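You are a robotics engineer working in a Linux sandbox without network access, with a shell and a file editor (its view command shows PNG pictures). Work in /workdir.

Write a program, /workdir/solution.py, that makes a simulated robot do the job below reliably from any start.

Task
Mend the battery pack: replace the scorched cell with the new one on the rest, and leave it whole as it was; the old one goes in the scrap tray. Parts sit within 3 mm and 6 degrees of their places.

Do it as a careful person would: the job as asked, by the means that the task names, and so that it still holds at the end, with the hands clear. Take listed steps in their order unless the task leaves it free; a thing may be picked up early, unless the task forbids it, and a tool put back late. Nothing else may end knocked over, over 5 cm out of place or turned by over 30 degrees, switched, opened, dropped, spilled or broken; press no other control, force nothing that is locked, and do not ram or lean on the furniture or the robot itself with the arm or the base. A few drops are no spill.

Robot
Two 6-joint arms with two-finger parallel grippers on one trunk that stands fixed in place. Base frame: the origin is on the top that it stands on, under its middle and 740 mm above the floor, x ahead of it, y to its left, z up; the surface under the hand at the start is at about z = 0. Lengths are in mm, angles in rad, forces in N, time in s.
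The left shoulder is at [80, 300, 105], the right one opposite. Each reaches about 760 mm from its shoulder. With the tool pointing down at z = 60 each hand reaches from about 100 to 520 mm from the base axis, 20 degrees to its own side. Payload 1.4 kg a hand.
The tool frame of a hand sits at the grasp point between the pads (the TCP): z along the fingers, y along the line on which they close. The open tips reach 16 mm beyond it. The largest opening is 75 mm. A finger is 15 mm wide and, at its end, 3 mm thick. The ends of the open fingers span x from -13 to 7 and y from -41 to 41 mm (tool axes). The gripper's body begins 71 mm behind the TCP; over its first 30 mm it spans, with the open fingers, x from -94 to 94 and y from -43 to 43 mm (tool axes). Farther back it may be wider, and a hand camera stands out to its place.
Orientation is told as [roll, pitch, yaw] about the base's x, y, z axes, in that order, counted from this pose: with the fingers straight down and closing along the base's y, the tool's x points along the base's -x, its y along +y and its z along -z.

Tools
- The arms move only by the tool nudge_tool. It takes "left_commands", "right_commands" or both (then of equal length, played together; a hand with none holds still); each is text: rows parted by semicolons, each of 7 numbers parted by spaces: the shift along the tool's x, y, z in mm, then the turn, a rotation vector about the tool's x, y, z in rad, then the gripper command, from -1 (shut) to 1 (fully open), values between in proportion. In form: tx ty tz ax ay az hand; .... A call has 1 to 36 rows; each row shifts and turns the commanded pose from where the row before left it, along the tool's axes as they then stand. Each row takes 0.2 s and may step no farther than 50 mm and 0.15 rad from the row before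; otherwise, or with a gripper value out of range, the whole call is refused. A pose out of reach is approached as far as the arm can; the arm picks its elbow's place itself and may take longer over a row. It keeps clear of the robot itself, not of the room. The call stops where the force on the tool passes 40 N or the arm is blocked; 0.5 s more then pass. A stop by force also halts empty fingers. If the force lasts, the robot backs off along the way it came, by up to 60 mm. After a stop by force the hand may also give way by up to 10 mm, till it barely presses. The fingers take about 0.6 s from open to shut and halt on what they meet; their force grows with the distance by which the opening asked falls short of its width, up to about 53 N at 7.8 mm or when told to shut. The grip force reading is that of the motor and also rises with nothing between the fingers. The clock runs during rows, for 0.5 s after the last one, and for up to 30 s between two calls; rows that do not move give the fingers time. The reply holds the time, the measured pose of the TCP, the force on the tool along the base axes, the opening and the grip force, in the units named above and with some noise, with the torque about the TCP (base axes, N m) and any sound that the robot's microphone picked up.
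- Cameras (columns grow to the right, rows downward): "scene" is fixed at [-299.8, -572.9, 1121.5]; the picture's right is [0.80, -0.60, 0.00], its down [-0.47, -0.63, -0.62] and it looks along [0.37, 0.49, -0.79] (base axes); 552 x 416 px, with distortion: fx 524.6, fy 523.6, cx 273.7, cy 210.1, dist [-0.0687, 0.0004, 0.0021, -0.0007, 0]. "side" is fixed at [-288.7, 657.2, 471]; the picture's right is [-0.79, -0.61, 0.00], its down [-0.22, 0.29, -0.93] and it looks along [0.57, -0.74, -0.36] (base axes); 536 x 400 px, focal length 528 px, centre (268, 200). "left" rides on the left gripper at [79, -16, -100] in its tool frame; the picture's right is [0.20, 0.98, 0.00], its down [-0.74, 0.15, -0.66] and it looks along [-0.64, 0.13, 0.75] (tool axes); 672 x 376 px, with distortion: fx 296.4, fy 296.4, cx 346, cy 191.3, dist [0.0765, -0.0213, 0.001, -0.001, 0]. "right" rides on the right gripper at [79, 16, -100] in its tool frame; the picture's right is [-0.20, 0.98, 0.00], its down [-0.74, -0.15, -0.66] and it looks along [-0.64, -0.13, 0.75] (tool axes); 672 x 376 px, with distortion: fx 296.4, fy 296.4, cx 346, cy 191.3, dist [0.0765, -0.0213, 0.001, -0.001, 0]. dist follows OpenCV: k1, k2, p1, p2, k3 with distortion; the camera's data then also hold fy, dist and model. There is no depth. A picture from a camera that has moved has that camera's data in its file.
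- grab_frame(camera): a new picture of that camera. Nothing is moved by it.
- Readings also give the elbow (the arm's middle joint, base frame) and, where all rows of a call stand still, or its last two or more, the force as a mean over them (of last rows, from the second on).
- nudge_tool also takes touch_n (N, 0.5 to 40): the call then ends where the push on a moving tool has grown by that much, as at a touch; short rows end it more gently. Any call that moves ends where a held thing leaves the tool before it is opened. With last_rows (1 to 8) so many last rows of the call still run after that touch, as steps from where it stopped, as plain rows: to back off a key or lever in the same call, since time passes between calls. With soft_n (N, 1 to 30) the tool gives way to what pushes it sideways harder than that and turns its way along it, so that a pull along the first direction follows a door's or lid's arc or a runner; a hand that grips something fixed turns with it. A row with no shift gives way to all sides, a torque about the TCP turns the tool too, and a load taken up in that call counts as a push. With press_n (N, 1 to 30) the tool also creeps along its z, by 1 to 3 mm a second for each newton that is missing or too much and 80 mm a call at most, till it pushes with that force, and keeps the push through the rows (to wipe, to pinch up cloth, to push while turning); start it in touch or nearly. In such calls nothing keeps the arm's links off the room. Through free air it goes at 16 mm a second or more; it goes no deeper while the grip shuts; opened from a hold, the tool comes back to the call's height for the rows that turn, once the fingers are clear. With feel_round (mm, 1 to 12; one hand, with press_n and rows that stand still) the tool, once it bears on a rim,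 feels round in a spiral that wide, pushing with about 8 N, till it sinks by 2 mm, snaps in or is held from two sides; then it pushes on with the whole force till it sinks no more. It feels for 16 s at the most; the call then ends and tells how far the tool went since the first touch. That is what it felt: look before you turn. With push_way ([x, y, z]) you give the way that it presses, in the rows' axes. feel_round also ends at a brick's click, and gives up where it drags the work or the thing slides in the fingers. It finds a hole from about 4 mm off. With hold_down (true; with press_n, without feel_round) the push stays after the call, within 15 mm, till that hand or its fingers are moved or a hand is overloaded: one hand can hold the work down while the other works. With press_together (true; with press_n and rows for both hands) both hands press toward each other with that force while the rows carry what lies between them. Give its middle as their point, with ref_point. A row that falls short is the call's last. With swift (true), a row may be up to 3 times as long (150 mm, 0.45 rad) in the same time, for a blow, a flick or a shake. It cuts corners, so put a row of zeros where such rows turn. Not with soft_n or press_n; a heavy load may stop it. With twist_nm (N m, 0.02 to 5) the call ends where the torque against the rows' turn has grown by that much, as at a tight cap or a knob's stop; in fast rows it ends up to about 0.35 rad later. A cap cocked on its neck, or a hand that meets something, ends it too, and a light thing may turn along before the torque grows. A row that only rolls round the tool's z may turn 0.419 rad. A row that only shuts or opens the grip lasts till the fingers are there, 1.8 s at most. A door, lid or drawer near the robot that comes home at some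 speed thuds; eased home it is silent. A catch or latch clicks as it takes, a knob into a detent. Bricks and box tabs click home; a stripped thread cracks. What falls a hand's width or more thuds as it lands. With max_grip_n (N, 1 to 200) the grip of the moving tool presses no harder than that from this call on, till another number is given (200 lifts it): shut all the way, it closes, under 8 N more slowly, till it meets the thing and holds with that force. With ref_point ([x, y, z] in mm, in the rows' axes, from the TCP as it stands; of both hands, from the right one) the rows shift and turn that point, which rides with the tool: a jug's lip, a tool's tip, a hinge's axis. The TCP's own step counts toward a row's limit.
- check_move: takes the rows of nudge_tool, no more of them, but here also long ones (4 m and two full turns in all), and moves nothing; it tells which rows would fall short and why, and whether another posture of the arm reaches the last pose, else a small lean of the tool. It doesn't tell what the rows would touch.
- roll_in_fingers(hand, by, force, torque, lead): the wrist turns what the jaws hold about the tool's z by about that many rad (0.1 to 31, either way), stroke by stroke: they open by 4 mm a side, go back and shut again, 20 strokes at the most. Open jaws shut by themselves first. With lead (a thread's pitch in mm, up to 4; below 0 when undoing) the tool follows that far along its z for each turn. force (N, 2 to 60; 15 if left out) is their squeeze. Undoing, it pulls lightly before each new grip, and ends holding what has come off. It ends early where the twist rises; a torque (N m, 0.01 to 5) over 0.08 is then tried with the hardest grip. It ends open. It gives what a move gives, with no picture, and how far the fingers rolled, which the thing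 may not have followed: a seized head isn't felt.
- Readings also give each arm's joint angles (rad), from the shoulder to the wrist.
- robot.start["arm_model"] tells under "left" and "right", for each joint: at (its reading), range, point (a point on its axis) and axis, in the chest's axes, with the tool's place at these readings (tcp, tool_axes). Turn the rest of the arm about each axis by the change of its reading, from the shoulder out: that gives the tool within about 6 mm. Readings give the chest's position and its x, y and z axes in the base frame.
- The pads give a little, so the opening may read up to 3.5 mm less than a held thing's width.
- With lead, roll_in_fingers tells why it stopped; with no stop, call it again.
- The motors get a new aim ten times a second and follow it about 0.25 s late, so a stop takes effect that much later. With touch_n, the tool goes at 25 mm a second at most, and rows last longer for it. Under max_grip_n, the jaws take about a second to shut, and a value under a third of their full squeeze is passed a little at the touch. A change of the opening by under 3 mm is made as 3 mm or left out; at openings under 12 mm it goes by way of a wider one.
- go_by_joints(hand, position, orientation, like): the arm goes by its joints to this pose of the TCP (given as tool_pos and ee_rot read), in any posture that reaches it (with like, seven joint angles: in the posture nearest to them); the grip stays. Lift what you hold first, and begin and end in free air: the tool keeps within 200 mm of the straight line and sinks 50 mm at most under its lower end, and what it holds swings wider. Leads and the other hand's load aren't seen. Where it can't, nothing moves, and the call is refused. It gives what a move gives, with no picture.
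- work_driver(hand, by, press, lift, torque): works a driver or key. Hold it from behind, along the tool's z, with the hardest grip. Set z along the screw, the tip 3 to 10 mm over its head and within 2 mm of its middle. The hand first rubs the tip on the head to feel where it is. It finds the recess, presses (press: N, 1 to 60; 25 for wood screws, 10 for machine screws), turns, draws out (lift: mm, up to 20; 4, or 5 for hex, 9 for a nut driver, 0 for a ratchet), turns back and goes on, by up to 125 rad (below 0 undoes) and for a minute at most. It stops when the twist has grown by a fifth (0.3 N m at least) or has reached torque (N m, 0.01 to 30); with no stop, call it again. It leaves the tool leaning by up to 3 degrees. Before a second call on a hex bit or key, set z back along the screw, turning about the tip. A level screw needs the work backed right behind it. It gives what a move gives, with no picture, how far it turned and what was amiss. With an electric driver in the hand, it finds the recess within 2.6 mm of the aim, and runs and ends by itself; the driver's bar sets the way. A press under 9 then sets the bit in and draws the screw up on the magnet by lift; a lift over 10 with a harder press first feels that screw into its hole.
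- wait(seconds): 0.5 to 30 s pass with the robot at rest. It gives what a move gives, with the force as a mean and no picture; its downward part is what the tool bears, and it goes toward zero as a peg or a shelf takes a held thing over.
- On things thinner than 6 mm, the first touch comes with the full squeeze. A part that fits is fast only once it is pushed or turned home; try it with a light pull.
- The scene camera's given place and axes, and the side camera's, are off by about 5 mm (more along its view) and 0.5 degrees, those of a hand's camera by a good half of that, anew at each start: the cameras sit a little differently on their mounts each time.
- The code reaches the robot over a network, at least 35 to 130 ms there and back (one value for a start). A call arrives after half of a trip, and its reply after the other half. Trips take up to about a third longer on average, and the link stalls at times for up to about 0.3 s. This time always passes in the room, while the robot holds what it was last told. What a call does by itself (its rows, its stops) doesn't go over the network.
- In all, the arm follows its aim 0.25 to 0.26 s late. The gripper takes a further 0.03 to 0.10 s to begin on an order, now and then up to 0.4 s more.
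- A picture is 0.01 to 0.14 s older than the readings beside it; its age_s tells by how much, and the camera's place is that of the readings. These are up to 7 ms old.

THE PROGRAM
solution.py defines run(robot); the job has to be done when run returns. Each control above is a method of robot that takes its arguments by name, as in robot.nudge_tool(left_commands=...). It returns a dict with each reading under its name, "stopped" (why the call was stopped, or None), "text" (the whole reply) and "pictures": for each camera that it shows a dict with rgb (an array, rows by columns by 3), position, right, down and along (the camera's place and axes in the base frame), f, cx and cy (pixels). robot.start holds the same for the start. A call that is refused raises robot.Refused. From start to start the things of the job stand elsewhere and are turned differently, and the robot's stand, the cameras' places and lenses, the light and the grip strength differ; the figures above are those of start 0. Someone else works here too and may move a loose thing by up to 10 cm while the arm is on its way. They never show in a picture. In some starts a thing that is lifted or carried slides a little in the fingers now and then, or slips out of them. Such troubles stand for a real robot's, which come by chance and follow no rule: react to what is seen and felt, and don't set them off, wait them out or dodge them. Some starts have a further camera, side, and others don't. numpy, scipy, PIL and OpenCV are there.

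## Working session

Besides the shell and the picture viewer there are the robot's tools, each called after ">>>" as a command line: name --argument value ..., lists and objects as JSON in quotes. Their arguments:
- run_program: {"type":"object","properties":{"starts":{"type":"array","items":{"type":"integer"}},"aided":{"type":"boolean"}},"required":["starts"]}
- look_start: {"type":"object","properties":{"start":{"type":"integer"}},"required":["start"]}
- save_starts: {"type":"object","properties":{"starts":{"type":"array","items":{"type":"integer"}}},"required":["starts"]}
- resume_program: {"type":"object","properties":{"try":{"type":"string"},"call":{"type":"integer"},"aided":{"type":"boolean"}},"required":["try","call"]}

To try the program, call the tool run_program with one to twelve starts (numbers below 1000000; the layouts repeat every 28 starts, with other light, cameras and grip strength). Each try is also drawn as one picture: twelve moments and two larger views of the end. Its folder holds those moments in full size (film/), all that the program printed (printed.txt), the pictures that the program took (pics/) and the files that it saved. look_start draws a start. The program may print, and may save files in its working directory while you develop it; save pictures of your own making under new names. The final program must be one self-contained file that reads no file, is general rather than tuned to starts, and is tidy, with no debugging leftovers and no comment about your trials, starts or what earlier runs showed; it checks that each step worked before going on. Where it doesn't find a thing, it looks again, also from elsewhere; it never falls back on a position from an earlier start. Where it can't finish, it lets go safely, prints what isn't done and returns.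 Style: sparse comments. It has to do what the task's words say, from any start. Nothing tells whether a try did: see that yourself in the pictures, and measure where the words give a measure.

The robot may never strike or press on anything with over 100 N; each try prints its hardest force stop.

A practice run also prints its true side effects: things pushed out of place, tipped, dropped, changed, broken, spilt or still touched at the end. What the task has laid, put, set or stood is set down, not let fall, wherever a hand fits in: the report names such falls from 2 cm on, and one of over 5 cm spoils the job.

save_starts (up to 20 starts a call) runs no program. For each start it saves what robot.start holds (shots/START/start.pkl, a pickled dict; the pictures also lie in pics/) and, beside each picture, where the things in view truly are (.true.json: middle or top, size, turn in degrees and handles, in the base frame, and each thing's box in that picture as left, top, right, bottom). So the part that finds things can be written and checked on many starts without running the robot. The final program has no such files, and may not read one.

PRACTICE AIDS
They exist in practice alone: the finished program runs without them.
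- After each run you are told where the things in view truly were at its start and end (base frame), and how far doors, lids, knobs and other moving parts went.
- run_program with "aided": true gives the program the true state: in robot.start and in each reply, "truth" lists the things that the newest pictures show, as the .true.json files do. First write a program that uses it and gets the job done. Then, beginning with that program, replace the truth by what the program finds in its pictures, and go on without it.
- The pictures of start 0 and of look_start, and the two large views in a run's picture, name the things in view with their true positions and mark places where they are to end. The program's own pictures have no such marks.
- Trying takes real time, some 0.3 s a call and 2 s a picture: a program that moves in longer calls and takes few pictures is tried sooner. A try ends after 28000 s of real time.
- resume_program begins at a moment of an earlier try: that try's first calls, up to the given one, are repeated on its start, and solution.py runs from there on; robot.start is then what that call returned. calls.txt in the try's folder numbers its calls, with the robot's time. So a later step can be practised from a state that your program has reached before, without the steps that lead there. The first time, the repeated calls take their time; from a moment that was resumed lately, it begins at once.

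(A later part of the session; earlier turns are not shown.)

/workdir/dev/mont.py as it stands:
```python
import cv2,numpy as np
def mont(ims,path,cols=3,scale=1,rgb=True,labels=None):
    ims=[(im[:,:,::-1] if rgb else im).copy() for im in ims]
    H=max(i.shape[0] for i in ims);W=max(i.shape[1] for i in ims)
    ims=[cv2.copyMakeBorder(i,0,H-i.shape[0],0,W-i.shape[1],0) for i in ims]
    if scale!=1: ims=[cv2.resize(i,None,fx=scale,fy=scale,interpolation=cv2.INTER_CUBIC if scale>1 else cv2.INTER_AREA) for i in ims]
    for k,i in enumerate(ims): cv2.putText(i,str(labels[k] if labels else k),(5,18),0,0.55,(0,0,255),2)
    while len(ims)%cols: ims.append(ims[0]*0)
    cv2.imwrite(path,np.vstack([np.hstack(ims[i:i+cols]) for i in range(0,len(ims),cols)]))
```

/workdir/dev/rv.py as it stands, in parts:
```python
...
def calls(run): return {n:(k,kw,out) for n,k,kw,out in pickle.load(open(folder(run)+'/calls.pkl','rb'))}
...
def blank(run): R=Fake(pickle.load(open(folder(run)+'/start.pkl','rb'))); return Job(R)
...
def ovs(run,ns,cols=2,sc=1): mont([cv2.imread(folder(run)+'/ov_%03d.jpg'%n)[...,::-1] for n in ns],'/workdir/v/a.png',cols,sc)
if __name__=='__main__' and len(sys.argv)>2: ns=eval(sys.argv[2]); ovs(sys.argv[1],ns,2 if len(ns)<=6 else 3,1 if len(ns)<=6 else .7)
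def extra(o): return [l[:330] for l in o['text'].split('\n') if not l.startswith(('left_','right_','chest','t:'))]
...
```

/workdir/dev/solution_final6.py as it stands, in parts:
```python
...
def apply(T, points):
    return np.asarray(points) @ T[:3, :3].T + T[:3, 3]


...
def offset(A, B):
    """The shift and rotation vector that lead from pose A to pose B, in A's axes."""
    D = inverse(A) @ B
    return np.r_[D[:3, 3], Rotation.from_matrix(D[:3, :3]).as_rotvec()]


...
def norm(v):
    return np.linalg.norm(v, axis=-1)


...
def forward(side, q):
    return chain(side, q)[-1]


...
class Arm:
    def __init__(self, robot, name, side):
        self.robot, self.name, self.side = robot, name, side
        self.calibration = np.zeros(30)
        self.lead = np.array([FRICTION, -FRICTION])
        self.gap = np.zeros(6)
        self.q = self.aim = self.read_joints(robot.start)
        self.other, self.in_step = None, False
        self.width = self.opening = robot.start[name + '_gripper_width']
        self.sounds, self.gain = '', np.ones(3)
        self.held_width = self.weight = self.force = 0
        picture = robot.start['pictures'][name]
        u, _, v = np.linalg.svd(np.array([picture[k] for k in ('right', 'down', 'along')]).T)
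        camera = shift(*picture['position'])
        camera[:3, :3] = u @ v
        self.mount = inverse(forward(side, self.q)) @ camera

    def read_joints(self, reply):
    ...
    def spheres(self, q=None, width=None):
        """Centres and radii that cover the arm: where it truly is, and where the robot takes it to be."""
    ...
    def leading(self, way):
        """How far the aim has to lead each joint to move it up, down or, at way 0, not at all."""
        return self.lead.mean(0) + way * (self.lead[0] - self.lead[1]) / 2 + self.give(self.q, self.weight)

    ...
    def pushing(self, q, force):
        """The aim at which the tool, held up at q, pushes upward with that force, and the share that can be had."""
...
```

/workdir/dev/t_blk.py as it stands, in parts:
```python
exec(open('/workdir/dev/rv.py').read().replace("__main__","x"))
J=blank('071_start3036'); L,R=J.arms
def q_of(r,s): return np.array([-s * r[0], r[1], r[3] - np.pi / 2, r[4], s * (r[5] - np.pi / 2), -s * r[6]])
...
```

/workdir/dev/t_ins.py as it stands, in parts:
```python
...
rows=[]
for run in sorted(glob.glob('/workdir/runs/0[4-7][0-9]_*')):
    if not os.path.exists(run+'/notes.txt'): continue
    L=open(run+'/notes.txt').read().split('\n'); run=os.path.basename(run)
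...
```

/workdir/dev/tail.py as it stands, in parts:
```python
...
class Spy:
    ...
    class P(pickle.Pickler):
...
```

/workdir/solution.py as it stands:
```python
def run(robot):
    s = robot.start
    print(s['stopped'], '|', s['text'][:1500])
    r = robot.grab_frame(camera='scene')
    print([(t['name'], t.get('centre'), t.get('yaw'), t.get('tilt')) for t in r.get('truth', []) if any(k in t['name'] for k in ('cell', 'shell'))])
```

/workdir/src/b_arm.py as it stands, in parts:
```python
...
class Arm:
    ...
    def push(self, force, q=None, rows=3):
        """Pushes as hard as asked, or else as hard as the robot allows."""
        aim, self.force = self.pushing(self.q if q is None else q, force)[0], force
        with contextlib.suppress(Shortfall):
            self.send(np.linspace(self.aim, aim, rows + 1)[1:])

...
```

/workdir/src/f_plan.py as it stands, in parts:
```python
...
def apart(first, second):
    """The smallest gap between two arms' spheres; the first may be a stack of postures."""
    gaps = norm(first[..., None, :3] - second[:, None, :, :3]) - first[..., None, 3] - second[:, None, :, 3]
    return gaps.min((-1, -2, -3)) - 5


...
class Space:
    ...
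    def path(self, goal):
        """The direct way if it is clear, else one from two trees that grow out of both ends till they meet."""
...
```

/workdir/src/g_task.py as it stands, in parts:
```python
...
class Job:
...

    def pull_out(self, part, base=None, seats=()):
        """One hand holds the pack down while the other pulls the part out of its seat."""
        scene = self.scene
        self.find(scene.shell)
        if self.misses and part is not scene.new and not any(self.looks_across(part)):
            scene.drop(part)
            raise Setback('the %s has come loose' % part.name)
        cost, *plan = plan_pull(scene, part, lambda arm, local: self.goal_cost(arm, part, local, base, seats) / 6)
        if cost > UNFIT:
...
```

```bash
cd /workdir && cat > dev/t_blk2.py <<'E'
exec(open('/workdir/dev/rv.py').read().replace("__main__","x"))
import re
J=blank('071_start3036'); A=dict(zip('lr',J.arms)); rows=[]
def one(tag,P,H,q,f,blocked):
    aim,sh=P.pushing(q,f); ha,hs=H.pushing(H.q,-35)
    lag=lambda a,q0,q1:norm(apply(forward(a.side,q1)-forward(a.side,q0),[0,0,-60]))
    dp=forward(P.side,aim)[:3,3]-forward(P.side,P.q)[:3,3]
    rows.append((apart(P.spheres(),H.spheres()),'%s %s f%2.0f lag %3.0f tcp %3.0f hold %3.0f | now %3.0f aim %3.0f both %3.0f rev %3.0f| %s | %s'%(tag,'BLOCK' if blocked else '     ',f,lag(P,P.q,aim),norm(dp),lag(H,H.q,ha),apart(P.spheres(),H.spheres()),apart(P.spheres(aim),H.spheres()),apart(P.spheres(aim),H.spheres(ha)),apart(P.spheres(),H.spheres(ha)),(aim-P.q).round(2),(ha-H.q).round(2))))
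for run in sorted(glob.glob('/workdir/runs/0[4-7][0-9]_*')):
    if not os.path.exists(run+'/notes.txt'): continue
    L=open(run+'/notes.txt').read().split('\n'); run=os.path.basename(run); C=None
    for i,l in enumerate(L):
        m=re.match(r' *(\d+) +\S+ +push (\w) 8 ',l)
        if not m: continue
        C=C or calls(run); n=int(m[1]); P=A[m[2]]; H=P.other
        if n-1 not in C: continue
        what=[x for x in L[:i] if 'pull_out' in x][-1].split()[3]
        if what=='clip': continue
        q=P.read_joints(C[n-1][2]); j=i
        while ' push ' in L[j+1]: j+=1
        blocked='blocked' in L[j+1]; k=j-i+blocked; f=np.linspace(0,35,10)[2:][min(k,7)]
        o=C[n+k-1][2]
        for a in (P,H): a.q=a.read_joints(o); a.width=o[a.name+'_gripper_width']
        one(run,P,H,q,f,blocked)
L,R=J.arms
def q_of(r,s): return np.array([-s * r[0], r[1], r[3] - np.pi / 2, r[4], s * (r[5] - np.pi / 2), -s * r[6]])
q=q_of([0.976, 0.119, 0.0, 2.178, 0.339, 1.019, -0.85],1); L.q=q_of([0.97, 0.113, 0.0, 2.173, 0.333, 1.023, -0.857],1); R.q=q_of([1.388, -0.305, 0.0, 2.576, 0.377, 1.747, -1.07],-1); L.width=16.6; R.width=0
one('068_start3036',L,R,q,19.4,True)
for _,r in sorted(rows): print(r[:3]+r[9:])
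E
python3 dev/t_blk2.py
```

```text
0635022       f19 lag  49 tcp  60 hold  80 | now   6 aim  14 both  24 rev  34| [-0.   -0.08 -0.06 -0.08  0.    0.  ] | [ 0.    0.13  0.1  -0.11 -0.31 -0.08]
0563029       f23 lag  57 tcp  69 hold 107 | now   6 aim  -0 both  10 rev  28| [-0.   -0.07 -0.07 -0.09 -0.12  0.  ] | [ 0.    0.14  0.08  0.06 -0.21 -0.06]
0533014       f19 lag  62 tcp  75 hold 104 | now   7 aim   4 both  16 rev  36| [ 0.   -0.08 -0.07 -0.09  0.03 -0.  ] | [0.   0.15 0.12 0.09 0.32 0.08]
0533021       f23 lag  65 tcp  77 hold  86 | now   7 aim   6 both  22 rev  25| [ 0.   -0.1  -0.08 -0.07  0.02  0.  ] | [0.   0.1  0.12 0.1  0.31 0.08]
0543014       f23 lag  71 tcp  86 hold 104 | now   8 aim   4 both  17 rev  37| [ 0.   -0.08 -0.08 -0.12  0.04 -0.01] | [0.   0.15 0.12 0.09 0.32 0.08]
0713036       f23 lag  70 tcp  86 hold  95 | now   8 aim   1 both  20 rev  30| [ 0.   -0.09 -0.08 -0.1   0.03  0.01] | [0.   0.13 0.12 0.09 0.31 0.08]
0635009       f19 lag  52 tcp  62 hold  94 | now   9 aim   4 both  29 rev  28| [ 0.   -0.08 -0.07 -0.06  0.02  0.  ] | [0.   0.11 0.12 0.14 0.31 0.08]
0654009       f12 lag  56 tcp  64 hold  78 | now   9 aim  20 both  31 rev  36| [ 0.   -0.08 -0.04 -0.06  0.03  0.  ] | [0.   0.11 0.11 0.   0.31 0.08]
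0594081       f23 lag  58 tcp  69 hold  80 | now   9 aim   8 both  26 rev  23| [-0.   -0.09 -0.08 -0.05 -0.03 -0.  ] | [ 0.    0.09  0.12  0.08 -0.31 -0.08]
0676033       f19 lag  61 tcp  70 hold  86 | now   9 aim  27 both  30 rev  29| [ 0.   -0.09 -0.07 -0.05 -0.01 -0.  ] | [ 0.    0.14  0.1  -0.04  0.32  0.08]
0683036 BLOCK f19 lag  88 tcp 106 hold 105 | now  10 aim  11 both  42 rev  33| [-0.01 -0.09 -0.08 -0.17 -0.11 -0.  ] | [0.   0.09 0.12 0.26 0.17 0.06]
0635054       f23 lag  71 tcp  83 hold  66 | now  10 aim  24 both  33 rev  31| [-0.   -0.11 -0.08 -0.07 -0.03 -0.  ] | [ 0.    0.1   0.1  -0.1  -0.32 -0.08]
0543021       f23 lag  64 tcp  76 hold  86 | now  11 aim  10 both  25 rev  28| [ 0.   -0.1  -0.08 -0.07  0.02  0.  ] | [0.   0.1  0.12 0.1  0.31 0.08]
0635032       f19 lag  60 tcp  74 hold 104 | now  11 aim  24 both  25 rev  44| [ 0.   -0.07 -0.07 -0.12  0.04 -0.01] | [ 0.    0.17  0.09 -0.24 -0.25 -0.08]
0412022       f19 lag  56 tcp  68 hold  96 | now  11 aim  15 both  26 rev  26| [ 0.   -0.07 -0.06 -0.04  0.2  -0.  ] | [ 0.    0.14  0.12  0.09 -0.25 -0.05]
0533016       f16 lag  50 tcp  61 hold 104 | now  11 aim  23 both  32 rev  45| [-0.   -0.06 -0.06 -0.09  0.03 -0.01] | [ 0.    0.16  0.08 -0.26 -0.25 -0.08]
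0533016       f19 lag  61 tcp  76 hold 104 | now  12 aim  26 both  28 rev  46| [-0.   -0.07 -0.07 -0.12  0.03 -0.01] | [ 0.    0.16  0.08 -0.26 -0.25 -0.08]
0432032       f23 lag  48 tcp  59 hold 100 | now  12 aim  18 both  34 rev  29| [ 0.   -0.07 -0.07 -0.05 -0.02 -0.01] | [0.   0.13 0.12 0.13 0.32 0.08]
0635012       f23 lag  44 tcp  56 hold  88 | now  12 aim  18 both  34 rev  42| [-0.   -0.05 -0.05 -0.1   0.    0.01] | [ 0.    0.14  0.09 -0.17  0.31  0.08]
0676034       f23 lag  72 tcp  84 hold  66 | now  12 aim  24 both  33 rev  32| [-0.   -0.11 -0.08 -0.08 -0.02 -0.  ] | [ 0.    0.1   0.1  -0.09 -0.32 -0.08]
0676039       f19 lag  79 tcp  91 hold 104 | now  12 aim  15 both  39 rev  38| [ 0.   -0.11 -0.07 -0.08  0.05 -0.  ] | [0.   0.1  0.13 0.22 0.26 0.07]
0533007       f23 lag  80 tcp  97 hold 106 | now  12 aim  12 both  45 rev  38| [ 0.   -0.09 -0.08 -0.09  0.25  0.01] | [ 0.    0.11  0.11  0.23 -0.16 -0.06]
0634025       f23 lag  80 tcp  97 hold 104 | now  13 aim   2 both  33 rev  46| [-0.   -0.1  -0.09 -0.12 -0.03 -0.  ] | [ 0.    0.09  0.14  0.21 -0.29 -0.08]
0472063       f19 lag  80 tcp  92 hold 104 | now  13 aim  17 both  39 rev  39| [ 0.   -0.11 -0.07 -0.08  0.05 -0.  ] | [0.   0.1  0.13 0.21 0.27 0.07]
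0635018       f23 lag  36 tcp  44 hold  84 | now  13 aim  21 both  31 rev  33| [ 0.   -0.05 -0.04 -0.07 -0.01 -0.  ] | [ 0.    0.14  0.09 -0.15  0.3   0.07]
0676023       f23 lag  76 tcp  90 hold  87 | now  14 aim  12 both  31 rev  41| [-0.   -0.11 -0.08 -0.09 -0.05 -0.  ] | [ 0.    0.11  0.11  0.07 -0.33 -0.09]
0594018       f23 lag  68 tcp  80 hold  66 | now  14 aim  26 both  35 rev  32| [ 0.   -0.11 -0.07 -0.08 -0.03 -0.  ] | [ 0.    0.1   0.1  -0.09 -0.32 -0.08]
0594041       f19 lag  58 tcp  68 hold 105 | now  14 aim  18 both  25 rev  20| [ 0.   -0.08 -0.05  0.05  0.2   0.01] | [ 0.    0.16  0.12  0.12 -0.19 -0.05]
0543007       f23 lag  81 tcp  98 hold 106 | now  15 aim  13 both  47 rev  41| [ 0.   -0.09 -0.08 -0.09  0.25  0.01] | [ 0.    0.11  0.11  0.23 -0.16 -0.06]
0472091       f19 lag  81 tcp  92 hold 104 | now  15 aim  18 both  41 rev  41| [ 0.   -0.11 -0.07 -0.08  0.05 -0.  ] | [0.   0.1  0.13 0.21 0.27 0.07]
0412019       f19 lag  68 tcp  81 hold  83 | now  15 aim  13 both  32 rev  43| [-0.   -0.1  -0.07 -0.09 -0.04 -0.01] | [ 0.    0.11  0.11  0.05 -0.33 -0.09]
0634009       f19 lag  62 tcp  75 hold 109 | now  15 aim  13 both  39 rev  48| [-0.   -0.07 -0.07 -0.11 -0.09  0.  ] | [ 0.    0.12  0.09  0.21 -0.14 -0.05]
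0594013       f19 lag  58 tcp  66 hold 104 | now  16 aim  19 both  26 rev  22| [ 0.   -0.08 -0.05  0.06  0.19  0.  ] | [ 0.    0.16  0.12  0.12 -0.19 -0.05]
0716052       f16 lag  51 tcp  64 hold 106 | now  16 aim  12 both  40 rev  34| [ 0.01 -0.05 -0.05 -0.06  0.19  0.01] | [ 0.    0.12  0.12  0.22 -0.12 -0.05]
0533017       f19 lag  72 tcp  86 hold  93 | now  16 aim  10 both  37 rev  49| [-0.   -0.1  -0.07 -0.1  -0.03 -0.  ] | [ 0.    0.08  0.13  0.16 -0.3  -0.08]
0676036       f23 lag  60 tcp  76 hold  92 | now  16 aim  21 both  22 rev  30| [ 0.   -0.07 -0.06 -0.01  0.28 -0.  ] | [ 0.    0.14  0.12  0.08 -0.15 -0.02]
0716057       f19 lag  59 tcp  68 hold 105 | now  16 aim  20 both  28 rev  23| [ 0.   -0.08 -0.05  0.06  0.2   0.01] | [ 0.    0.16  0.12  0.12 -0.19 -0.05]
0594007       f19 lag  63 tcp  75 hold  88 | now  17 aim  17 both  35 rev  44| [-0.   -0.09 -0.07 -0.08 -0.05 -0.01] | [ 0.    0.12  0.11  0.07 -0.33 -0.09]
0432035       f16 lag  44 tcp  47 hold  98 | now  17 aim  30 both  54 rev  48| [-0.   -0.08 -0.04  0.02 -0.06 -0.  ] | [0.   0.09 0.13 0.18 0.3  0.08]
0563027       f19 lag  67 tcp  79 hold  83 | now  17 aim  17 both  34 rev  45| [-0.   -0.09 -0.07 -0.08 -0.05 -0.  ] | [ 0.    0.11  0.11  0.05 -0.33 -0.09]
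0676029       f19 lag  58 tcp  67 hold 104 | now  18 aim  21 both  28 rev  23| [ 0.01 -0.08 -0.05  0.06  0.19  0.01] | [ 0.    0.16  0.12  0.12 -0.19 -0.05]
0563033       f16 lag  48 tcp  55 hold 104 | now  18 aim  24 both  26 rev  25| [ 0.   -0.07 -0.04  0.05  0.16  0.  ] | [ 0.    0.16  0.12  0.12 -0.19 -0.05]
0635025       f23 lag  60 tcp  71 hold  84 | now  18 aim  25 both  32 rev  36| [ 0.   -0.08 -0.07 -0.07 -0.01 -0.  ] | [ 0.    0.13  0.1  -0.05  0.32  0.08]
0635015       f19 lag  48 tcp  55 hold  93 | now  18 aim  34 both  47 rev  50| [-0.   -0.07 -0.05 -0.04 -0.02 -0.01] | [ 0.    0.1   0.12  0.14 -0.32 -0.09]
0472060       f23 lag  38 tcp  47 hold  87 | now  18 aim  23 both  34 rev  33| [ 0.   -0.05 -0.05 -0.06 -0.02 -0.  ] | [0.   0.11 0.11 0.07 0.33 0.08]
0635052       f19 lag  64 tcp  78 hold 105 | now  18 aim  16 both  36 rev  33| [ 0.01 -0.07 -0.07 -0.07  0.21  0.01] | [ 0.    0.13  0.11  0.18 -0.18 -0.05]
0676028       f23 lag  64 tcp  79 hold  95 | now  19 aim  12 both  26 rev  38| [ 0.   -0.08 -0.08 -0.11  0.02  0.01] | [0.   0.13 0.12 0.1  0.3  0.08]
0594017       f19 lag  72 tcp  87 hold  87 | now  20 aim  10 both  34 rev  49| [ 0.   -0.09 -0.08 -0.11  0.01 -0.  ] | [ 0.    0.14  0.11 -0.03  0.32  0.08]
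0635013       f23 lag  73 tcp  89 hold  89 | now  20 aim   9 both  37 rev  50| [-0.   -0.1  -0.08 -0.11  0.02 -0.  ] | [0.   0.12 0.11 0.05 0.33 0.08]
0533011       f19 lag  53 tcp  65 hold 104 | now  20 aim  20 both  35 rev  32| [ 0.   -0.06 -0.06 -0.03  0.2  -0.01] | [ 0.    0.15  0.12  0.13 -0.21 -0.05]
0676022       f23 lag  65 tcp  80 hold 105 | now  22 aim  20 both  38 rev  41| [ 0.01 -0.07 -0.07 -0.04  0.25 -0.  ] | [ 0.    0.14  0.12  0.16 -0.17 -0.05]
0634009 BLOCK f16 lag  82 tcp  95 hold  78 | now  23 aim   8 both  43 rev  58| [ 0.   -0.1  -0.06 -0.11  0.05  0.  ] | [0.   0.11 0.11 0.   0.31 0.08]
0412026       f19 lag  54 tcp  64 hold 103 | now  23 aim  18 both  36 rev  38| [ 0.01 -0.08 -0.05  0.05  0.2   0.  ] | [ 0.    0.14  0.13  0.15 -0.22 -0.05]
0594053       f19 lag  65 tcp  79 hold  81 | now  23 aim  16 both  34 rev  45| [-0.   -0.08 -0.07 -0.1  -0.03 -0.  ] | [ 0.    0.09  0.12  0.08 -0.31 -0.08]
0432027       f19 lag  70 tcp  85 hold  99 | now  24 aim  12 both  34 rev  52| [ 0.   -0.09 -0.07 -0.12  0.05 -0.  ] | [0.   0.14 0.12 0.09 0.31 0.08]
0432028       f23 lag  84 tcp 102 hold 105 | now  25 aim  19 both  46 rev  41| [ 0.01 -0.08 -0.08 -0.12  0.25  0.01] | [ 0.    0.13  0.12  0.19 -0.2  -0.06]
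0594009 BLOCK f19 lag  96 tcp 112 hold  79 | now  25 aim  12 both  48 rev  58| [ 0.   -0.12 -0.07 -0.14  0.05  0.01] | [0.   0.12 0.11 0.01 0.31 0.08]
0594023       f23 lag  76 tcp  91 hold  95 | now  26 aim  11 both  39 rev  56| [ 0.   -0.08 -0.08 -0.12  0.04 -0.  ] | [0.   0.12 0.12 0.11 0.31 0.07]
0676025       f23 lag  61 tcp  75 hold 107 | now  28 aim   8 both  33 rev  46| [-0.   -0.07 -0.06  0.02 -0.28 -0.01] | [ 0.    0.14  0.08  0.06 -0.22 -0.06]
0676045       f23 lag  80 tcp  97 hold 104 | now  29 aim  18 both  46 rev  47| [ 0.   -0.08 -0.08 -0.12  0.23 -0.  ] | [ 0.    0.13  0.13  0.19 -0.21 -0.06]
0594005       f23 lag  76 tcp  92 hold  96 | now  29 aim   4 both  32 rev  55| [-0.   -0.09 -0.08 -0.13 -0.08 -0.01] | [ 0.    0.14  0.11  0.06 -0.31 -0.07]
0713041       f12 lag  38 tcp  45 hold 104 | now  33 aim  32 both  49 rev  54| [ 0.   -0.05 -0.03 -0.02  0.12  0.  ] | [0.   0.14 0.12 0.12 0.29 0.07]
0432037       f19 lag  64 tcp  75 hold  97 | now  34 aim  28 both  51 rev  54| [-0.01 -0.09 -0.06  0.   -0.2   0.  ] | [0.   0.11 0.13 0.17 0.22 0.06]
0676041       f16 lag  51 tcp  59 hold  99 | now  36 aim  32 both  53 rev  57| [-0.   -0.07 -0.04  0.   -0.17  0.  ] | [0.   0.11 0.13 0.18 0.22 0.06]
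0676041       f12 lag  32 tcp  37 hold  97 | now  38 aim  38 both  45 rev  53| [-0.   -0.05 -0.02 -0.   -0.1   0.  ] | [0.   0.11 0.13 0.17 0.22 0.06]
0713041       f19 lag  66 tcp  80 hold 104 | now  40 aim  13 both  36 rev  62| [ 0.   -0.08 -0.06 -0.03  0.24  0.  ] | [0.   0.14 0.12 0.13 0.29 0.07]
0676027       f23 lag  74 tcp  90 hold  99 | now  44 aim  10 both  16 rev  56| [ 0.   -0.07 -0.09 -0.14 -0.14 -0.01] | [ 0.    0.16  0.12  0.04 -0.25 -0.05]
0563031       f27 lag  82 tcp 100 hold  99 | now  44 aim   1 both  11 rev  58| [-0.   -0.07 -0.1  -0.16 -0.16 -0.01] | [ 0.    0.16  0.12  0.04 -0.25 -0.05]
0594011       f23 lag  73 tcp  89 hold  99 | now  45 aim  11 both  17 rev  57| [ 0.   -0.08 -0.08 -0.14 -0.14 -0.01] | [ 0.    0.16  0.12  0.04 -0.26 -0.05]
```

```bash
cd /workdir && cat > dev/t_blk3.py <<'E'
exec(open('/workdir/dev/rv.py').read().replace("__main__","x"))
import re
J=blank('071_start3036'); A=dict(zip('lr',J.arms)); rows=[]
for run in sorted(glob.glob('/workdir/runs/0[3-7][0-9]_*')):
    if not os.path.exists(run+'/notes.txt'): continue
    L=open(run+'/notes.txt').read().split('\n'); run=os.path.basename(run); C=None
    for i,l in enumerate(L):
        m=re.match(r' *(\d+) +\S+ +push (\w) 8 ',l)
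        if not m: continue
        C=C or calls(run); n=int(m[1]); P=A[m[2]]; H=P.other
        if n-1 not in C: continue
        what=[x for x in L[:i] if 'pull_out' in x][-1].split()[3]
        q=P.read_joints(C[n-1][2]); z0=forward(P.side,q)[2,3]
        for k,f in enumerate(np.linspace(0,35,10)[2:]):
            if n+k not in C: break
            o=C[n+k][2]; blocked='blocked' in (o['stopped'] or '')
            q1=P.read_joints(C[n+k-blocked][2])
            if not blocked and (forward(P.side,q1)[2,3]-z0>14 or not any(x.split()[0]==str(n+k) and ' push ' in x for x in L if x)): break
            P.q=q; aim,sh=P.pushing(q,f); D=forward(P.side,aim)-forward(P.side,q1)
            last=(norm(apply(D,[0,0,-60])),'%s %-8s %s f%2.0f lag %3.0f tcp %3.0f wrist %3.0f rot %.2f d %s q %s dq %s F %s'%(run[:3]+run[9:],what,'BLOCK' if blocked else '     ',f,norm(apply(D,[0,0,-60])),norm(D[:3,3]),norm(apply(D,[-44,0,-166])),norm(offset(forward(P.side,aim),forward(P.side,q1))[3:]),D[:3,3].round(0),q1.round(1),(aim-q1).round(2),np.round(C[n+k-blocked][2][P.name+'_force'][2])))
            if blocked: break
        rows.append(last)
for _,r in sorted(rows,reverse=True)[:36]: print(r)
print(len(rows))
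E
python3 dev/t_blk3.py
```

```text
0533016 scorched       f35 lag  99 tcp 121 wrist  65 rot 0.42 d [ 31. -71.  92.] q [-1.3 -0.2  0.8  0.6  0.3 -0.9] dq [-0.   -0.1  -0.12 -0.19  0.06 -0.02] F -13.0
0594009 scorched BLOCK f19 lag  96 tcp 112 wrist  81 rot 0.33 d [ 17.  44. 102.] q [ 1.   0.7 -0.4  0.8  0.3 -0.5] dq [ 0.   -0.12 -0.07 -0.14  0.05  0.01] F -10.0
0634009 scorched BLOCK f16 lag  82 tcp  95 wrist  69 rot 0.28 d [15. 39. 86.] q [ 1.   0.8 -0.4  0.8  0.3 -0.5] dq [ 0.   -0.1  -0.06 -0.11  0.05  0.  ] F -7.0
0634009 clip           f19 lag  77 tcp  89 wrist  68 rot 0.26 d [18. 37. 78.] q [ 0.9  0.6 -0.2  0.8  0.2 -0.6] dq [ 0.01 -0.11 -0.07 -0.08  0.03  0.  ] F -18.0
0472063 clip           f19 lag  76 tcp  89 wrist  60 rot 0.28 d [17. 42. 77.] q [ 0.8  0.4  0.1  0.7  0.5 -1.1] dq [ 0.   -0.1  -0.07 -0.09  0.1  -0.  ] F -21.0
0594009 clip           f19 lag  75 tcp  86 wrist  68 rot 0.25 d [18. 35. 77.] q [ 0.9  0.6 -0.2  0.8  0.2 -0.6] dq [ 0.   -0.11 -0.07 -0.08  0.03  0.  ] F -19.0
0324 clip           f23 lag  75 tcp  93 wrist  50 rot 0.32 d [23. 59. 68.] q [ 1.  -0.2  0.8  0.5  0.2 -0.5] dq [ 0.01 -0.08 -0.09 -0.15  0.05  0.  ] F -19.0
0533014 clip           f23 lag  75 tcp  92 wrist  41 rot 0.37 d [23. 38. 81.] q [ 0.3 -0.   0.9  0.5  0.5  1.8] dq [ 0.   -0.07 -0.08 -0.09  0.27 -0.  ] F -22.0
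0563029 clip           f19 lag  74 tcp  85 wrist  67 rot 0.25 d [19. 34. 76.] q [ 0.9  0.6 -0.2  0.9  0.2 -0.6] dq [ 0.   -0.11 -0.07 -0.07  0.03  0.  ] F -18.0
03726 scorched       f23 lag  73 tcp  90 wrist  45 rot 0.32 d [35. 54. 64.] q [ 0.8 -0.3  0.9  0.5  0.4 -0.7] dq [ 0.   -0.05 -0.08 -0.17  0.08 -0.01] F -12.0
0365 clip           f19 lag  72 tcp  84 wrist  63 rot 0.26 d [22. 37. 72.] q [ 0.9  0.5  0.   0.7  0.1 -0.2] dq [ 0.   -0.1  -0.07 -0.09  0.03  0.01] F -19.0
0563031 scorched       f23 lag  71 tcp  86 wrist  46 rot 0.31 d [ 33. -44.  66.] q [-0.5 -0.1  0.8  0.5 -0.6  0.8] dq [-0.   -0.06 -0.08 -0.14 -0.14 -0.01] F -13.0
0676027 scorched       f23 lag  71 tcp  86 wrist  45 rot 0.32 d [ 33. -44.  66.] q [-0.5 -0.1  0.8  0.5 -0.6  0.8] dq [-0.   -0.07 -0.08 -0.15 -0.14 -0.01] F -11.0
0472091 clip           f19 lag  70 tcp  81 wrist  60 rot 0.24 d [18. 37. 70.] q [ 0.9  0.5  0.   0.8  0.4 -1.1] dq [ 0.   -0.1  -0.07 -0.07  0.06 -0.  ] F -20.0
0432028 scorched       f19 lag  70 tcp  85 wrist  41 rot 0.31 d [ 8. 41. 74.] q [0.7 0.1 0.7 0.6 0.4 1.9] dq [ 0.01 -0.07 -0.07 -0.1   0.21  0.01] F -12.0
0432027 clip           f19 lag  69 tcp  86 wrist  39 rot 0.34 d [20. 33. 77.] q [ 0.3 -0.   0.9  0.4  0.6  1.9] dq [ 0.   -0.07 -0.07 -0.12  0.24  0.01] F -20.0
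03725 scorched       f19 lag  69 tcp  84 wrist  41 rot 0.31 d [11. 41. 72.] q [0.7 0.1 0.7 0.6 0.4 2. ] dq [ 0.   -0.08 -0.07 -0.1   0.19 -0.  ] F -14.0
0543007 scorched       f19 lag  68 tcp  82 wrist  40 rot 0.30 d [10. 38. 72.] q [0.6 0.2 0.6 0.6 0.4 1.8] dq [ 0.   -0.08 -0.06 -0.08  0.21  0.01] F -12.0
03727 scorched       f23 lag  68 tcp  84 wrist  47 rot 0.29 d [24. 54. 60.] q [ 1.2 -0.1  0.8  0.5 -0.2  0.5] dq [-0.   -0.07 -0.08 -0.13 -0.02 -0.  ] F -14.0
0365 scorched       f16 lag  67 tcp  77 wrist  62 rot 0.22 d [15. 29. 70.] q [ 0.9  0.8 -0.5  0.9  0.1 -0.2] dq [ 0.   -0.1  -0.05 -0.07  0.03  0.01] F -10.0
0533007 scorched       f19 lag  67 tcp  81 wrist  40 rot 0.30 d [10. 38. 71.] q [0.6 0.2 0.6 0.6 0.4 1.8] dq [ 0.   -0.08 -0.07 -0.07  0.21  0.  ] F -14.0
0355 clip           f31 lag  67 tcp  81 wrist  39 rot 0.30 d [ 15. -31.  73.] q [ 0.3  0.2  0.5  0.9 -0.4 -1.2] dq [ 0.   -0.09 -0.06  0.08 -0.29 -0.02] F -20.0
0676045 scorched       f19 lag  67 tcp  82 wrist  39 rot 0.30 d [11. 41. 69.] q [0.7 0.1 0.7 0.6 0.4 2. ] dq [ 0.   -0.07 -0.07 -0.1   0.19 -0.  ] F -13.0
0432027 clip           f19 lag  67 tcp  83 wrist  37 rot 0.33 d [ 22. -32.  73.] q [-0.3 -0.   0.9  0.5 -0.6 -1.9] dq [-0.   -0.07 -0.07 -0.11 -0.23 -0.  ] F -20.0
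0634025 scorched       f19 lag  67 tcp  81 wrist  53 rot 0.26 d [ 14. -46.  65.] q [-1.1  0.3  0.4  0.6 -0.2  0.3] dq [-0.   -0.09 -0.07 -0.1  -0.03 -0.  ] F -13.0
0634009 clip           f35 lag  66 tcp  82 wrist  35 rot 0.31 d [ 14. -29.  75.] q [ 0.4  0.3  0.6  0.9 -0.5 -1.2] dq [-0.   -0.08 -0.05  0.14 -0.31 -0.01] F -21.0
0365 clip           f35 lag  66 tcp  82 wrist  34 rot 0.31 d [ 16. -29.  75.] q [ 0.4  0.3  0.6  0.9 -0.5 -1.2] dq [-0.   -0.08 -0.05  0.13 -0.31 -0.01] F -20.0
0355 clip           f35 lag  66 tcp  82 wrist  34 rot 0.31 d [ 17. -28.  75.] q [ 0.4  0.2  0.6  0.9 -0.5 -1.2] dq [ 0.   -0.08 -0.05  0.12 -0.31 -0.01] F -21.0
0594009 clip           f35 lag  66 tcp  82 wrist  32 rot 0.32 d [ 14. -25.  77.] q [ 0.4  0.4  0.5  1.  -0.6 -1.1] dq [-0.   -0.08 -0.04  0.18 -0.31 -0.01] F -20.0
0355 clip           f35 lag  65 tcp  78 wrist  49 rot 0.27 d [ 45. -15.  61.] q [ 0.   0.   0.6  0.9 -0.4  1.6] dq [ 0.   -0.1  -0.09 -0.06 -0.09 -0.  ] F -20.0
0472091 scorched       f16 lag  65 tcp  75 wrist  56 rot 0.22 d [13. 33. 65.] q [ 1.   0.6 -0.2  0.9  0.4 -1. ] dq [ 0.   -0.09 -0.06 -0.07  0.04 -0.  ] F -11.0
0355 clip           f31 lag  65 tcp  75 wrist  47 rot 0.25 d [ 28. -25.  65.] q [ 0.1  0.2  0.4  0.9 -0.2 -1.4] dq [-0.   -0.1  -0.07 -0.01 -0.18 -0.03] F -19.0
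0594017 clip           f19 lag  65 tcp  79 wrist  48 rot 0.26 d [31. 43. 59.] q [ 0.9  0.1  0.6  0.5  0.1 -0.3] dq [ 0.   -0.08 -0.08 -0.11  0.01 -0.  ] F -19.0
0472063 scorched       f16 lag  64 tcp  74 wrist  55 rot 0.22 d [13. 34. 65.] q [ 1.   0.6 -0.2  0.9  0.4 -1. ] dq [ 0.   -0.09 -0.06 -0.07  0.04 -0.  ] F -10.0
03512 clip           f19 lag  64 tcp  77 wrist  38 rot 0.27 d [  8. -29.  71.] q [-0.3  0.3  0.5  0.8 -0.6 -1.5] dq [-0.   -0.08 -0.06  0.   -0.24 -0.  ] F -18.0
03617 scorched       f19 lag  64 tcp  79 wrist  36 rot 0.31 d [ 6. 33. 71.] q [0.6 0.1 0.8 0.5 0.6 1.7] dq [ 0.   -0.07 -0.06 -0.06  0.24  0.  ] F -14.0
336
```

```bash
cd /workdir && cat src/a_base.py src/b_arm.py > dev/exp_head.py && cat dev/exp_head.py > solution.py && cat >> solution.py <<'E'
def run(robot):
    np.set_printoptions(precision=2, suppress=True)
    st = dict(robot.start); st['pictures'] = {n: dict(right=[1,0,0], down=[0,1,0], along=[0,0,1], position=[0,0,0]) for n in ('left', 'right')}
    class R:
        start = st; Refused = robot.Refused
        def nudge_tool(s, **k):
            s.o = robot.nudge_tool(**k); return s.o
    r = R(); L, Rr = Arm(r, 'left', 1), Arm(r, 'right', -1); L.other, Rr.other = Rr, L
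    q = np.array([-0.976, 0.119, 2.178 - np.pi / 2, 0.339, 1.019 - np.pi / 2, 0.85])
    L.aim = L.pushing(q, 15.56)[0]
    for f in np.arange(16, 24, 0.6):
        try: L.push(f, q, 1)
        except Setback as e: print(e)
        aim = L.pushing(q, f)[0]; D = forward(1, aim) - forward(1, L.q)
        print('%.1f' % f, D[:3, 3], 'tcp %.0f lag %.0f' % (norm(D[:3, 3]), norm(apply(D, [0, 0, -60]))), r.o['left_tool_pos'], r.o['left_force'], r.o['stopped'], [l[:200] for l in r.o['text'].split('\n') if 'reach' in l])
        if r.o['stopped'] or r.o['left_tool_pos'][2] > 60: break
E
```

```text
(no output)
```

>>> resume_program --try "068_start3036" --call 158

```text
start 3036: the program ran to its end; ended at 340 s after 1 calls; force stops 0; side effects: pack cell3 is still touched; picture: runs/075_start3036/film.png
truly, at the start (base frame, mm): battery shell middle [417.0, -17.0, 8.0], turned -119.0 degrees; cell middle [518.0, 329.0, 9.0], turned -139.0 degrees; battery lid middle [411.0, -14.0, 15.0], turned -119.0 degrees; lid clip middle [462.0, 77.0, 15.0], turned -119.0 degrees; lid clip middle [361.0, -105.0, 15.0], turned -119.0 degrees; scrap tray top [388.0, -283.0, 4.0], turned -65.0 degrees; scrap tray middle [388.0, -283.0, 14.0], turned -65.0 degrees; rest middle [370.0, 260.0, 7.0], turned -90.0 degrees; orange keycap middle [331.0, 522.0, 12.0], turned -90.0 degrees; red keycap middle [273.0, 522.0, 12.0], turned -90.0 degrees; thumb nut middle [390.0, 580.0, 12.0], turned 0.0 degrees; switch plate middle [450.0, 580.0, 16.0], turned -90.0 degrees; keycap board middle [365.0, 580.0, 7.0], turned -90.0 degrees; leaflet middle [635.0, -27.0, 133.0], turned -92.0 degrees
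truly, at the end (base frame, mm): battery shell middle [238.0, 5.0, 8.0], turned -111.0 degrees; cell middle [270.0, 104.0, 12.0], turned -111.0 degrees; cell middle [245.0, 39.0, 12.0], turned -111.0 degrees; cell middle [518.0, 329.0, 9.0], turned -139.0 degrees; cell middle [195.0, -89.0, 12.0], turned -112.0 degrees; battery lid middle [349.0, 30.0, 9.0], turned -112.0 degrees; lid clip middle [268.0, 249.0, 13.0], turned -112.0 degrees; lid clip middle [270.0, -169.0, 13.0], turned -112.0 degrees; scorched cell middle [220.0, -26.0, 13.0], turned -111.0 degrees; scrap tray top [388.0, -283.0, 4.0], turned -65.0 degrees; scrap tray middle [388.0, -283.0, 14.0], turned -65.0 degrees; rest middle [370.0, 260.0, 7.0], turned -90.0 degrees; leaflet middle [635.0, -27.0, 133.0], turned -92.0 degrees
16.0 [-1.75 -6.71 12.07] tcp 14 lag 11 [232.0, -75.8, 95.9] [1.2, 0.2, -1.2] None []
```

```bash
cd /workdir && cat dev/exp_head.py > solution.py && cat >> solution.py <<'E'
def run(robot):
    np.set_printoptions(precision=2, suppress=True)
    st = dict(robot.start); st['pictures'] = {n: dict(right=[1,0,0], down=[0,1,0], along=[0,0,1], position=[0,0,0]) for n in ('left', 'right')}
    class R:
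        start = st; Refused = robot.Refused
        def nudge_tool(s, **k):
            s.o = robot.nudge_tool(**k); return s.o
    r = R(); L, Rr = Arm(r, 'left', 1), Arm(r, 'right', -1); L.other, Rr.other = Rr, L
    q = L.q; L.opening = 0
    L.aim = q + L.leading(0)
    robot.grab_frame(camera='left'); robot.grab_frame(camera='right')
    for f in np.arange(8, 24, 1.5):
        try: L.push(f, q, 1)
        except Setback as e: print(e)
        aim = L.pushing(q, f)[0]; D = forward(1, aim) - forward(1, L.q)
        print('%.1f' % f, D[:3, 3], 'tcp %.0f lag %.0f' % (norm(D[:3, 3]), norm(apply(D, [0, 0, -60]))), r.o['left_tool_pos'], r.o['left_force'], r.o['left_gripper_width'], r.o['stopped'], [l[:200] for l in r.o['text'].split('\n') if 'reach' in l])
        if r.o['stopped'] or r.o['left_tool_pos'][2] > 60: break
    robot.grab_frame(camera='left'); robot.grab_frame(camera='right')
E
```

```text
(no output)
```

>>> resume_program --try "068_start3036" --call 155

```text
start 3036: the program ran to its end; ended at 343 s after 11 calls; force stops 0; side effects: pack cell3 is still touched; pack burnt is still touched; picture: runs/076_start3036/film.png
truly, at the start (base frame, mm): battery shell middle [417.0, -17.0, 8.0], turned -119.0 degrees; cell middle [518.0, 329.0, 9.0], turned -139.0 degrees; battery lid middle [411.0, -14.0, 15.0], turned -119.0 degrees; lid clip middle [462.0, 77.0, 15.0], turned -119.0 degrees; lid clip middle [361.0, -105.0, 15.0], turned -119.0 degrees; scrap tray top [388.0, -283.0, 4.0], turned -65.0 degrees; scrap tray middle [388.0, -283.0, 14.0], turned -65.0 degrees; rest middle [370.0, 260.0, 7.0], turned -90.0 degrees; orange keycap middle [331.0, 522.0, 12.0], turned -90.0 degrees; red keycap middle [273.0,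 522.0, 12.0], turned -90.0 degrees; thumb nut middle [390.0, 580.0, 12.0], turned 0.0 degrees; switch plate middle [450.0, 580.0, 16.0], turned -90.0 degrees; keycap board middle [365.0, 580.0, 7.0], turned -90.0 degrees; leaflet middle [635.0, -27.0, 133.0], turned -92.0 degrees
truly, at the end (base frame, mm): battery shell middle [239.0, 5.0, 8.0], turned -111.0 degrees; cell middle [270.0, 104.0, 12.0], turned -111.0 degrees; cell middle [245.0, 39.0, 12.0], turned -111.0 degrees; cell middle [518.0, 329.0, 9.0], turned -139.0 degrees; cell middle [195.0, -89.0, 12.0], turned -112.0 degrees; battery lid middle [349.0, 30.0, 9.0], turned -112.0 degrees; lid clip middle [268.0, 249.0, 13.0], turned -112.0 degrees; lid clip middle [270.0, -169.0, 13.0], turned -112.0 degrees; scorched cell middle [220.0, -26.0, 13.0], turned -111.0 degrees; scrap tray top [388.0, -283.0, 4.0], turned -65.0 degrees; scrap tray middle [388.0, -283.0, 14.0], turned -65.0 degrees; rest middle [370.0, 260.0, 7.0], turned -90.0 degrees; leaflet middle [635.0, -27.0, 133.0], turned -92.0 degrees
8.0 [  8.26 -28.41  39.05] tcp 49 lag 41 [216.0, -33.6, 33.1] [1.6, 4.1, -4.7] 16.6 None []
9.5 [  9.21 -32.39  45.28] tcp 56 lag 47 [216.4, -33.8, 33.4] [2.2, 2.3, -5.6] 16.6 None []
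11.0 [ 10.21 -36.37  51.66] tcp 64 lag 53 [216.7, -33.8, 33.6] [1.4, 3.6, -6.7] 16.6 None []
12.5 [ 10.96 -39.91  57.98] tcp 71 lag 59 [217.1, -34.0, 34.0] [2.3, 1.6, -6.4] 16.6 None []
14.0 [ 11.83 -43.37  64.61] tcp 79 lag 65 [217.4, -34.5, 34.1] [2.2, 1.5, -8.1] 16.6 None []
15.5 [ 12.61 -46.55  71.24] tcp 86 lag 72 [217.6, -35.0, 34.5] [1.1, 3.4, -8.5] 16.6 None []
the left hand was held up
17.0 [ 15.79 -51.27  79.55] tcp 96 lag 80 [215.4, -33.7, 33.1] [-0.9, -0.5, -1.7] 16.6 stopped in row 2 (left hand): the arm was blocked; the commanded pose is now the measured one []
```

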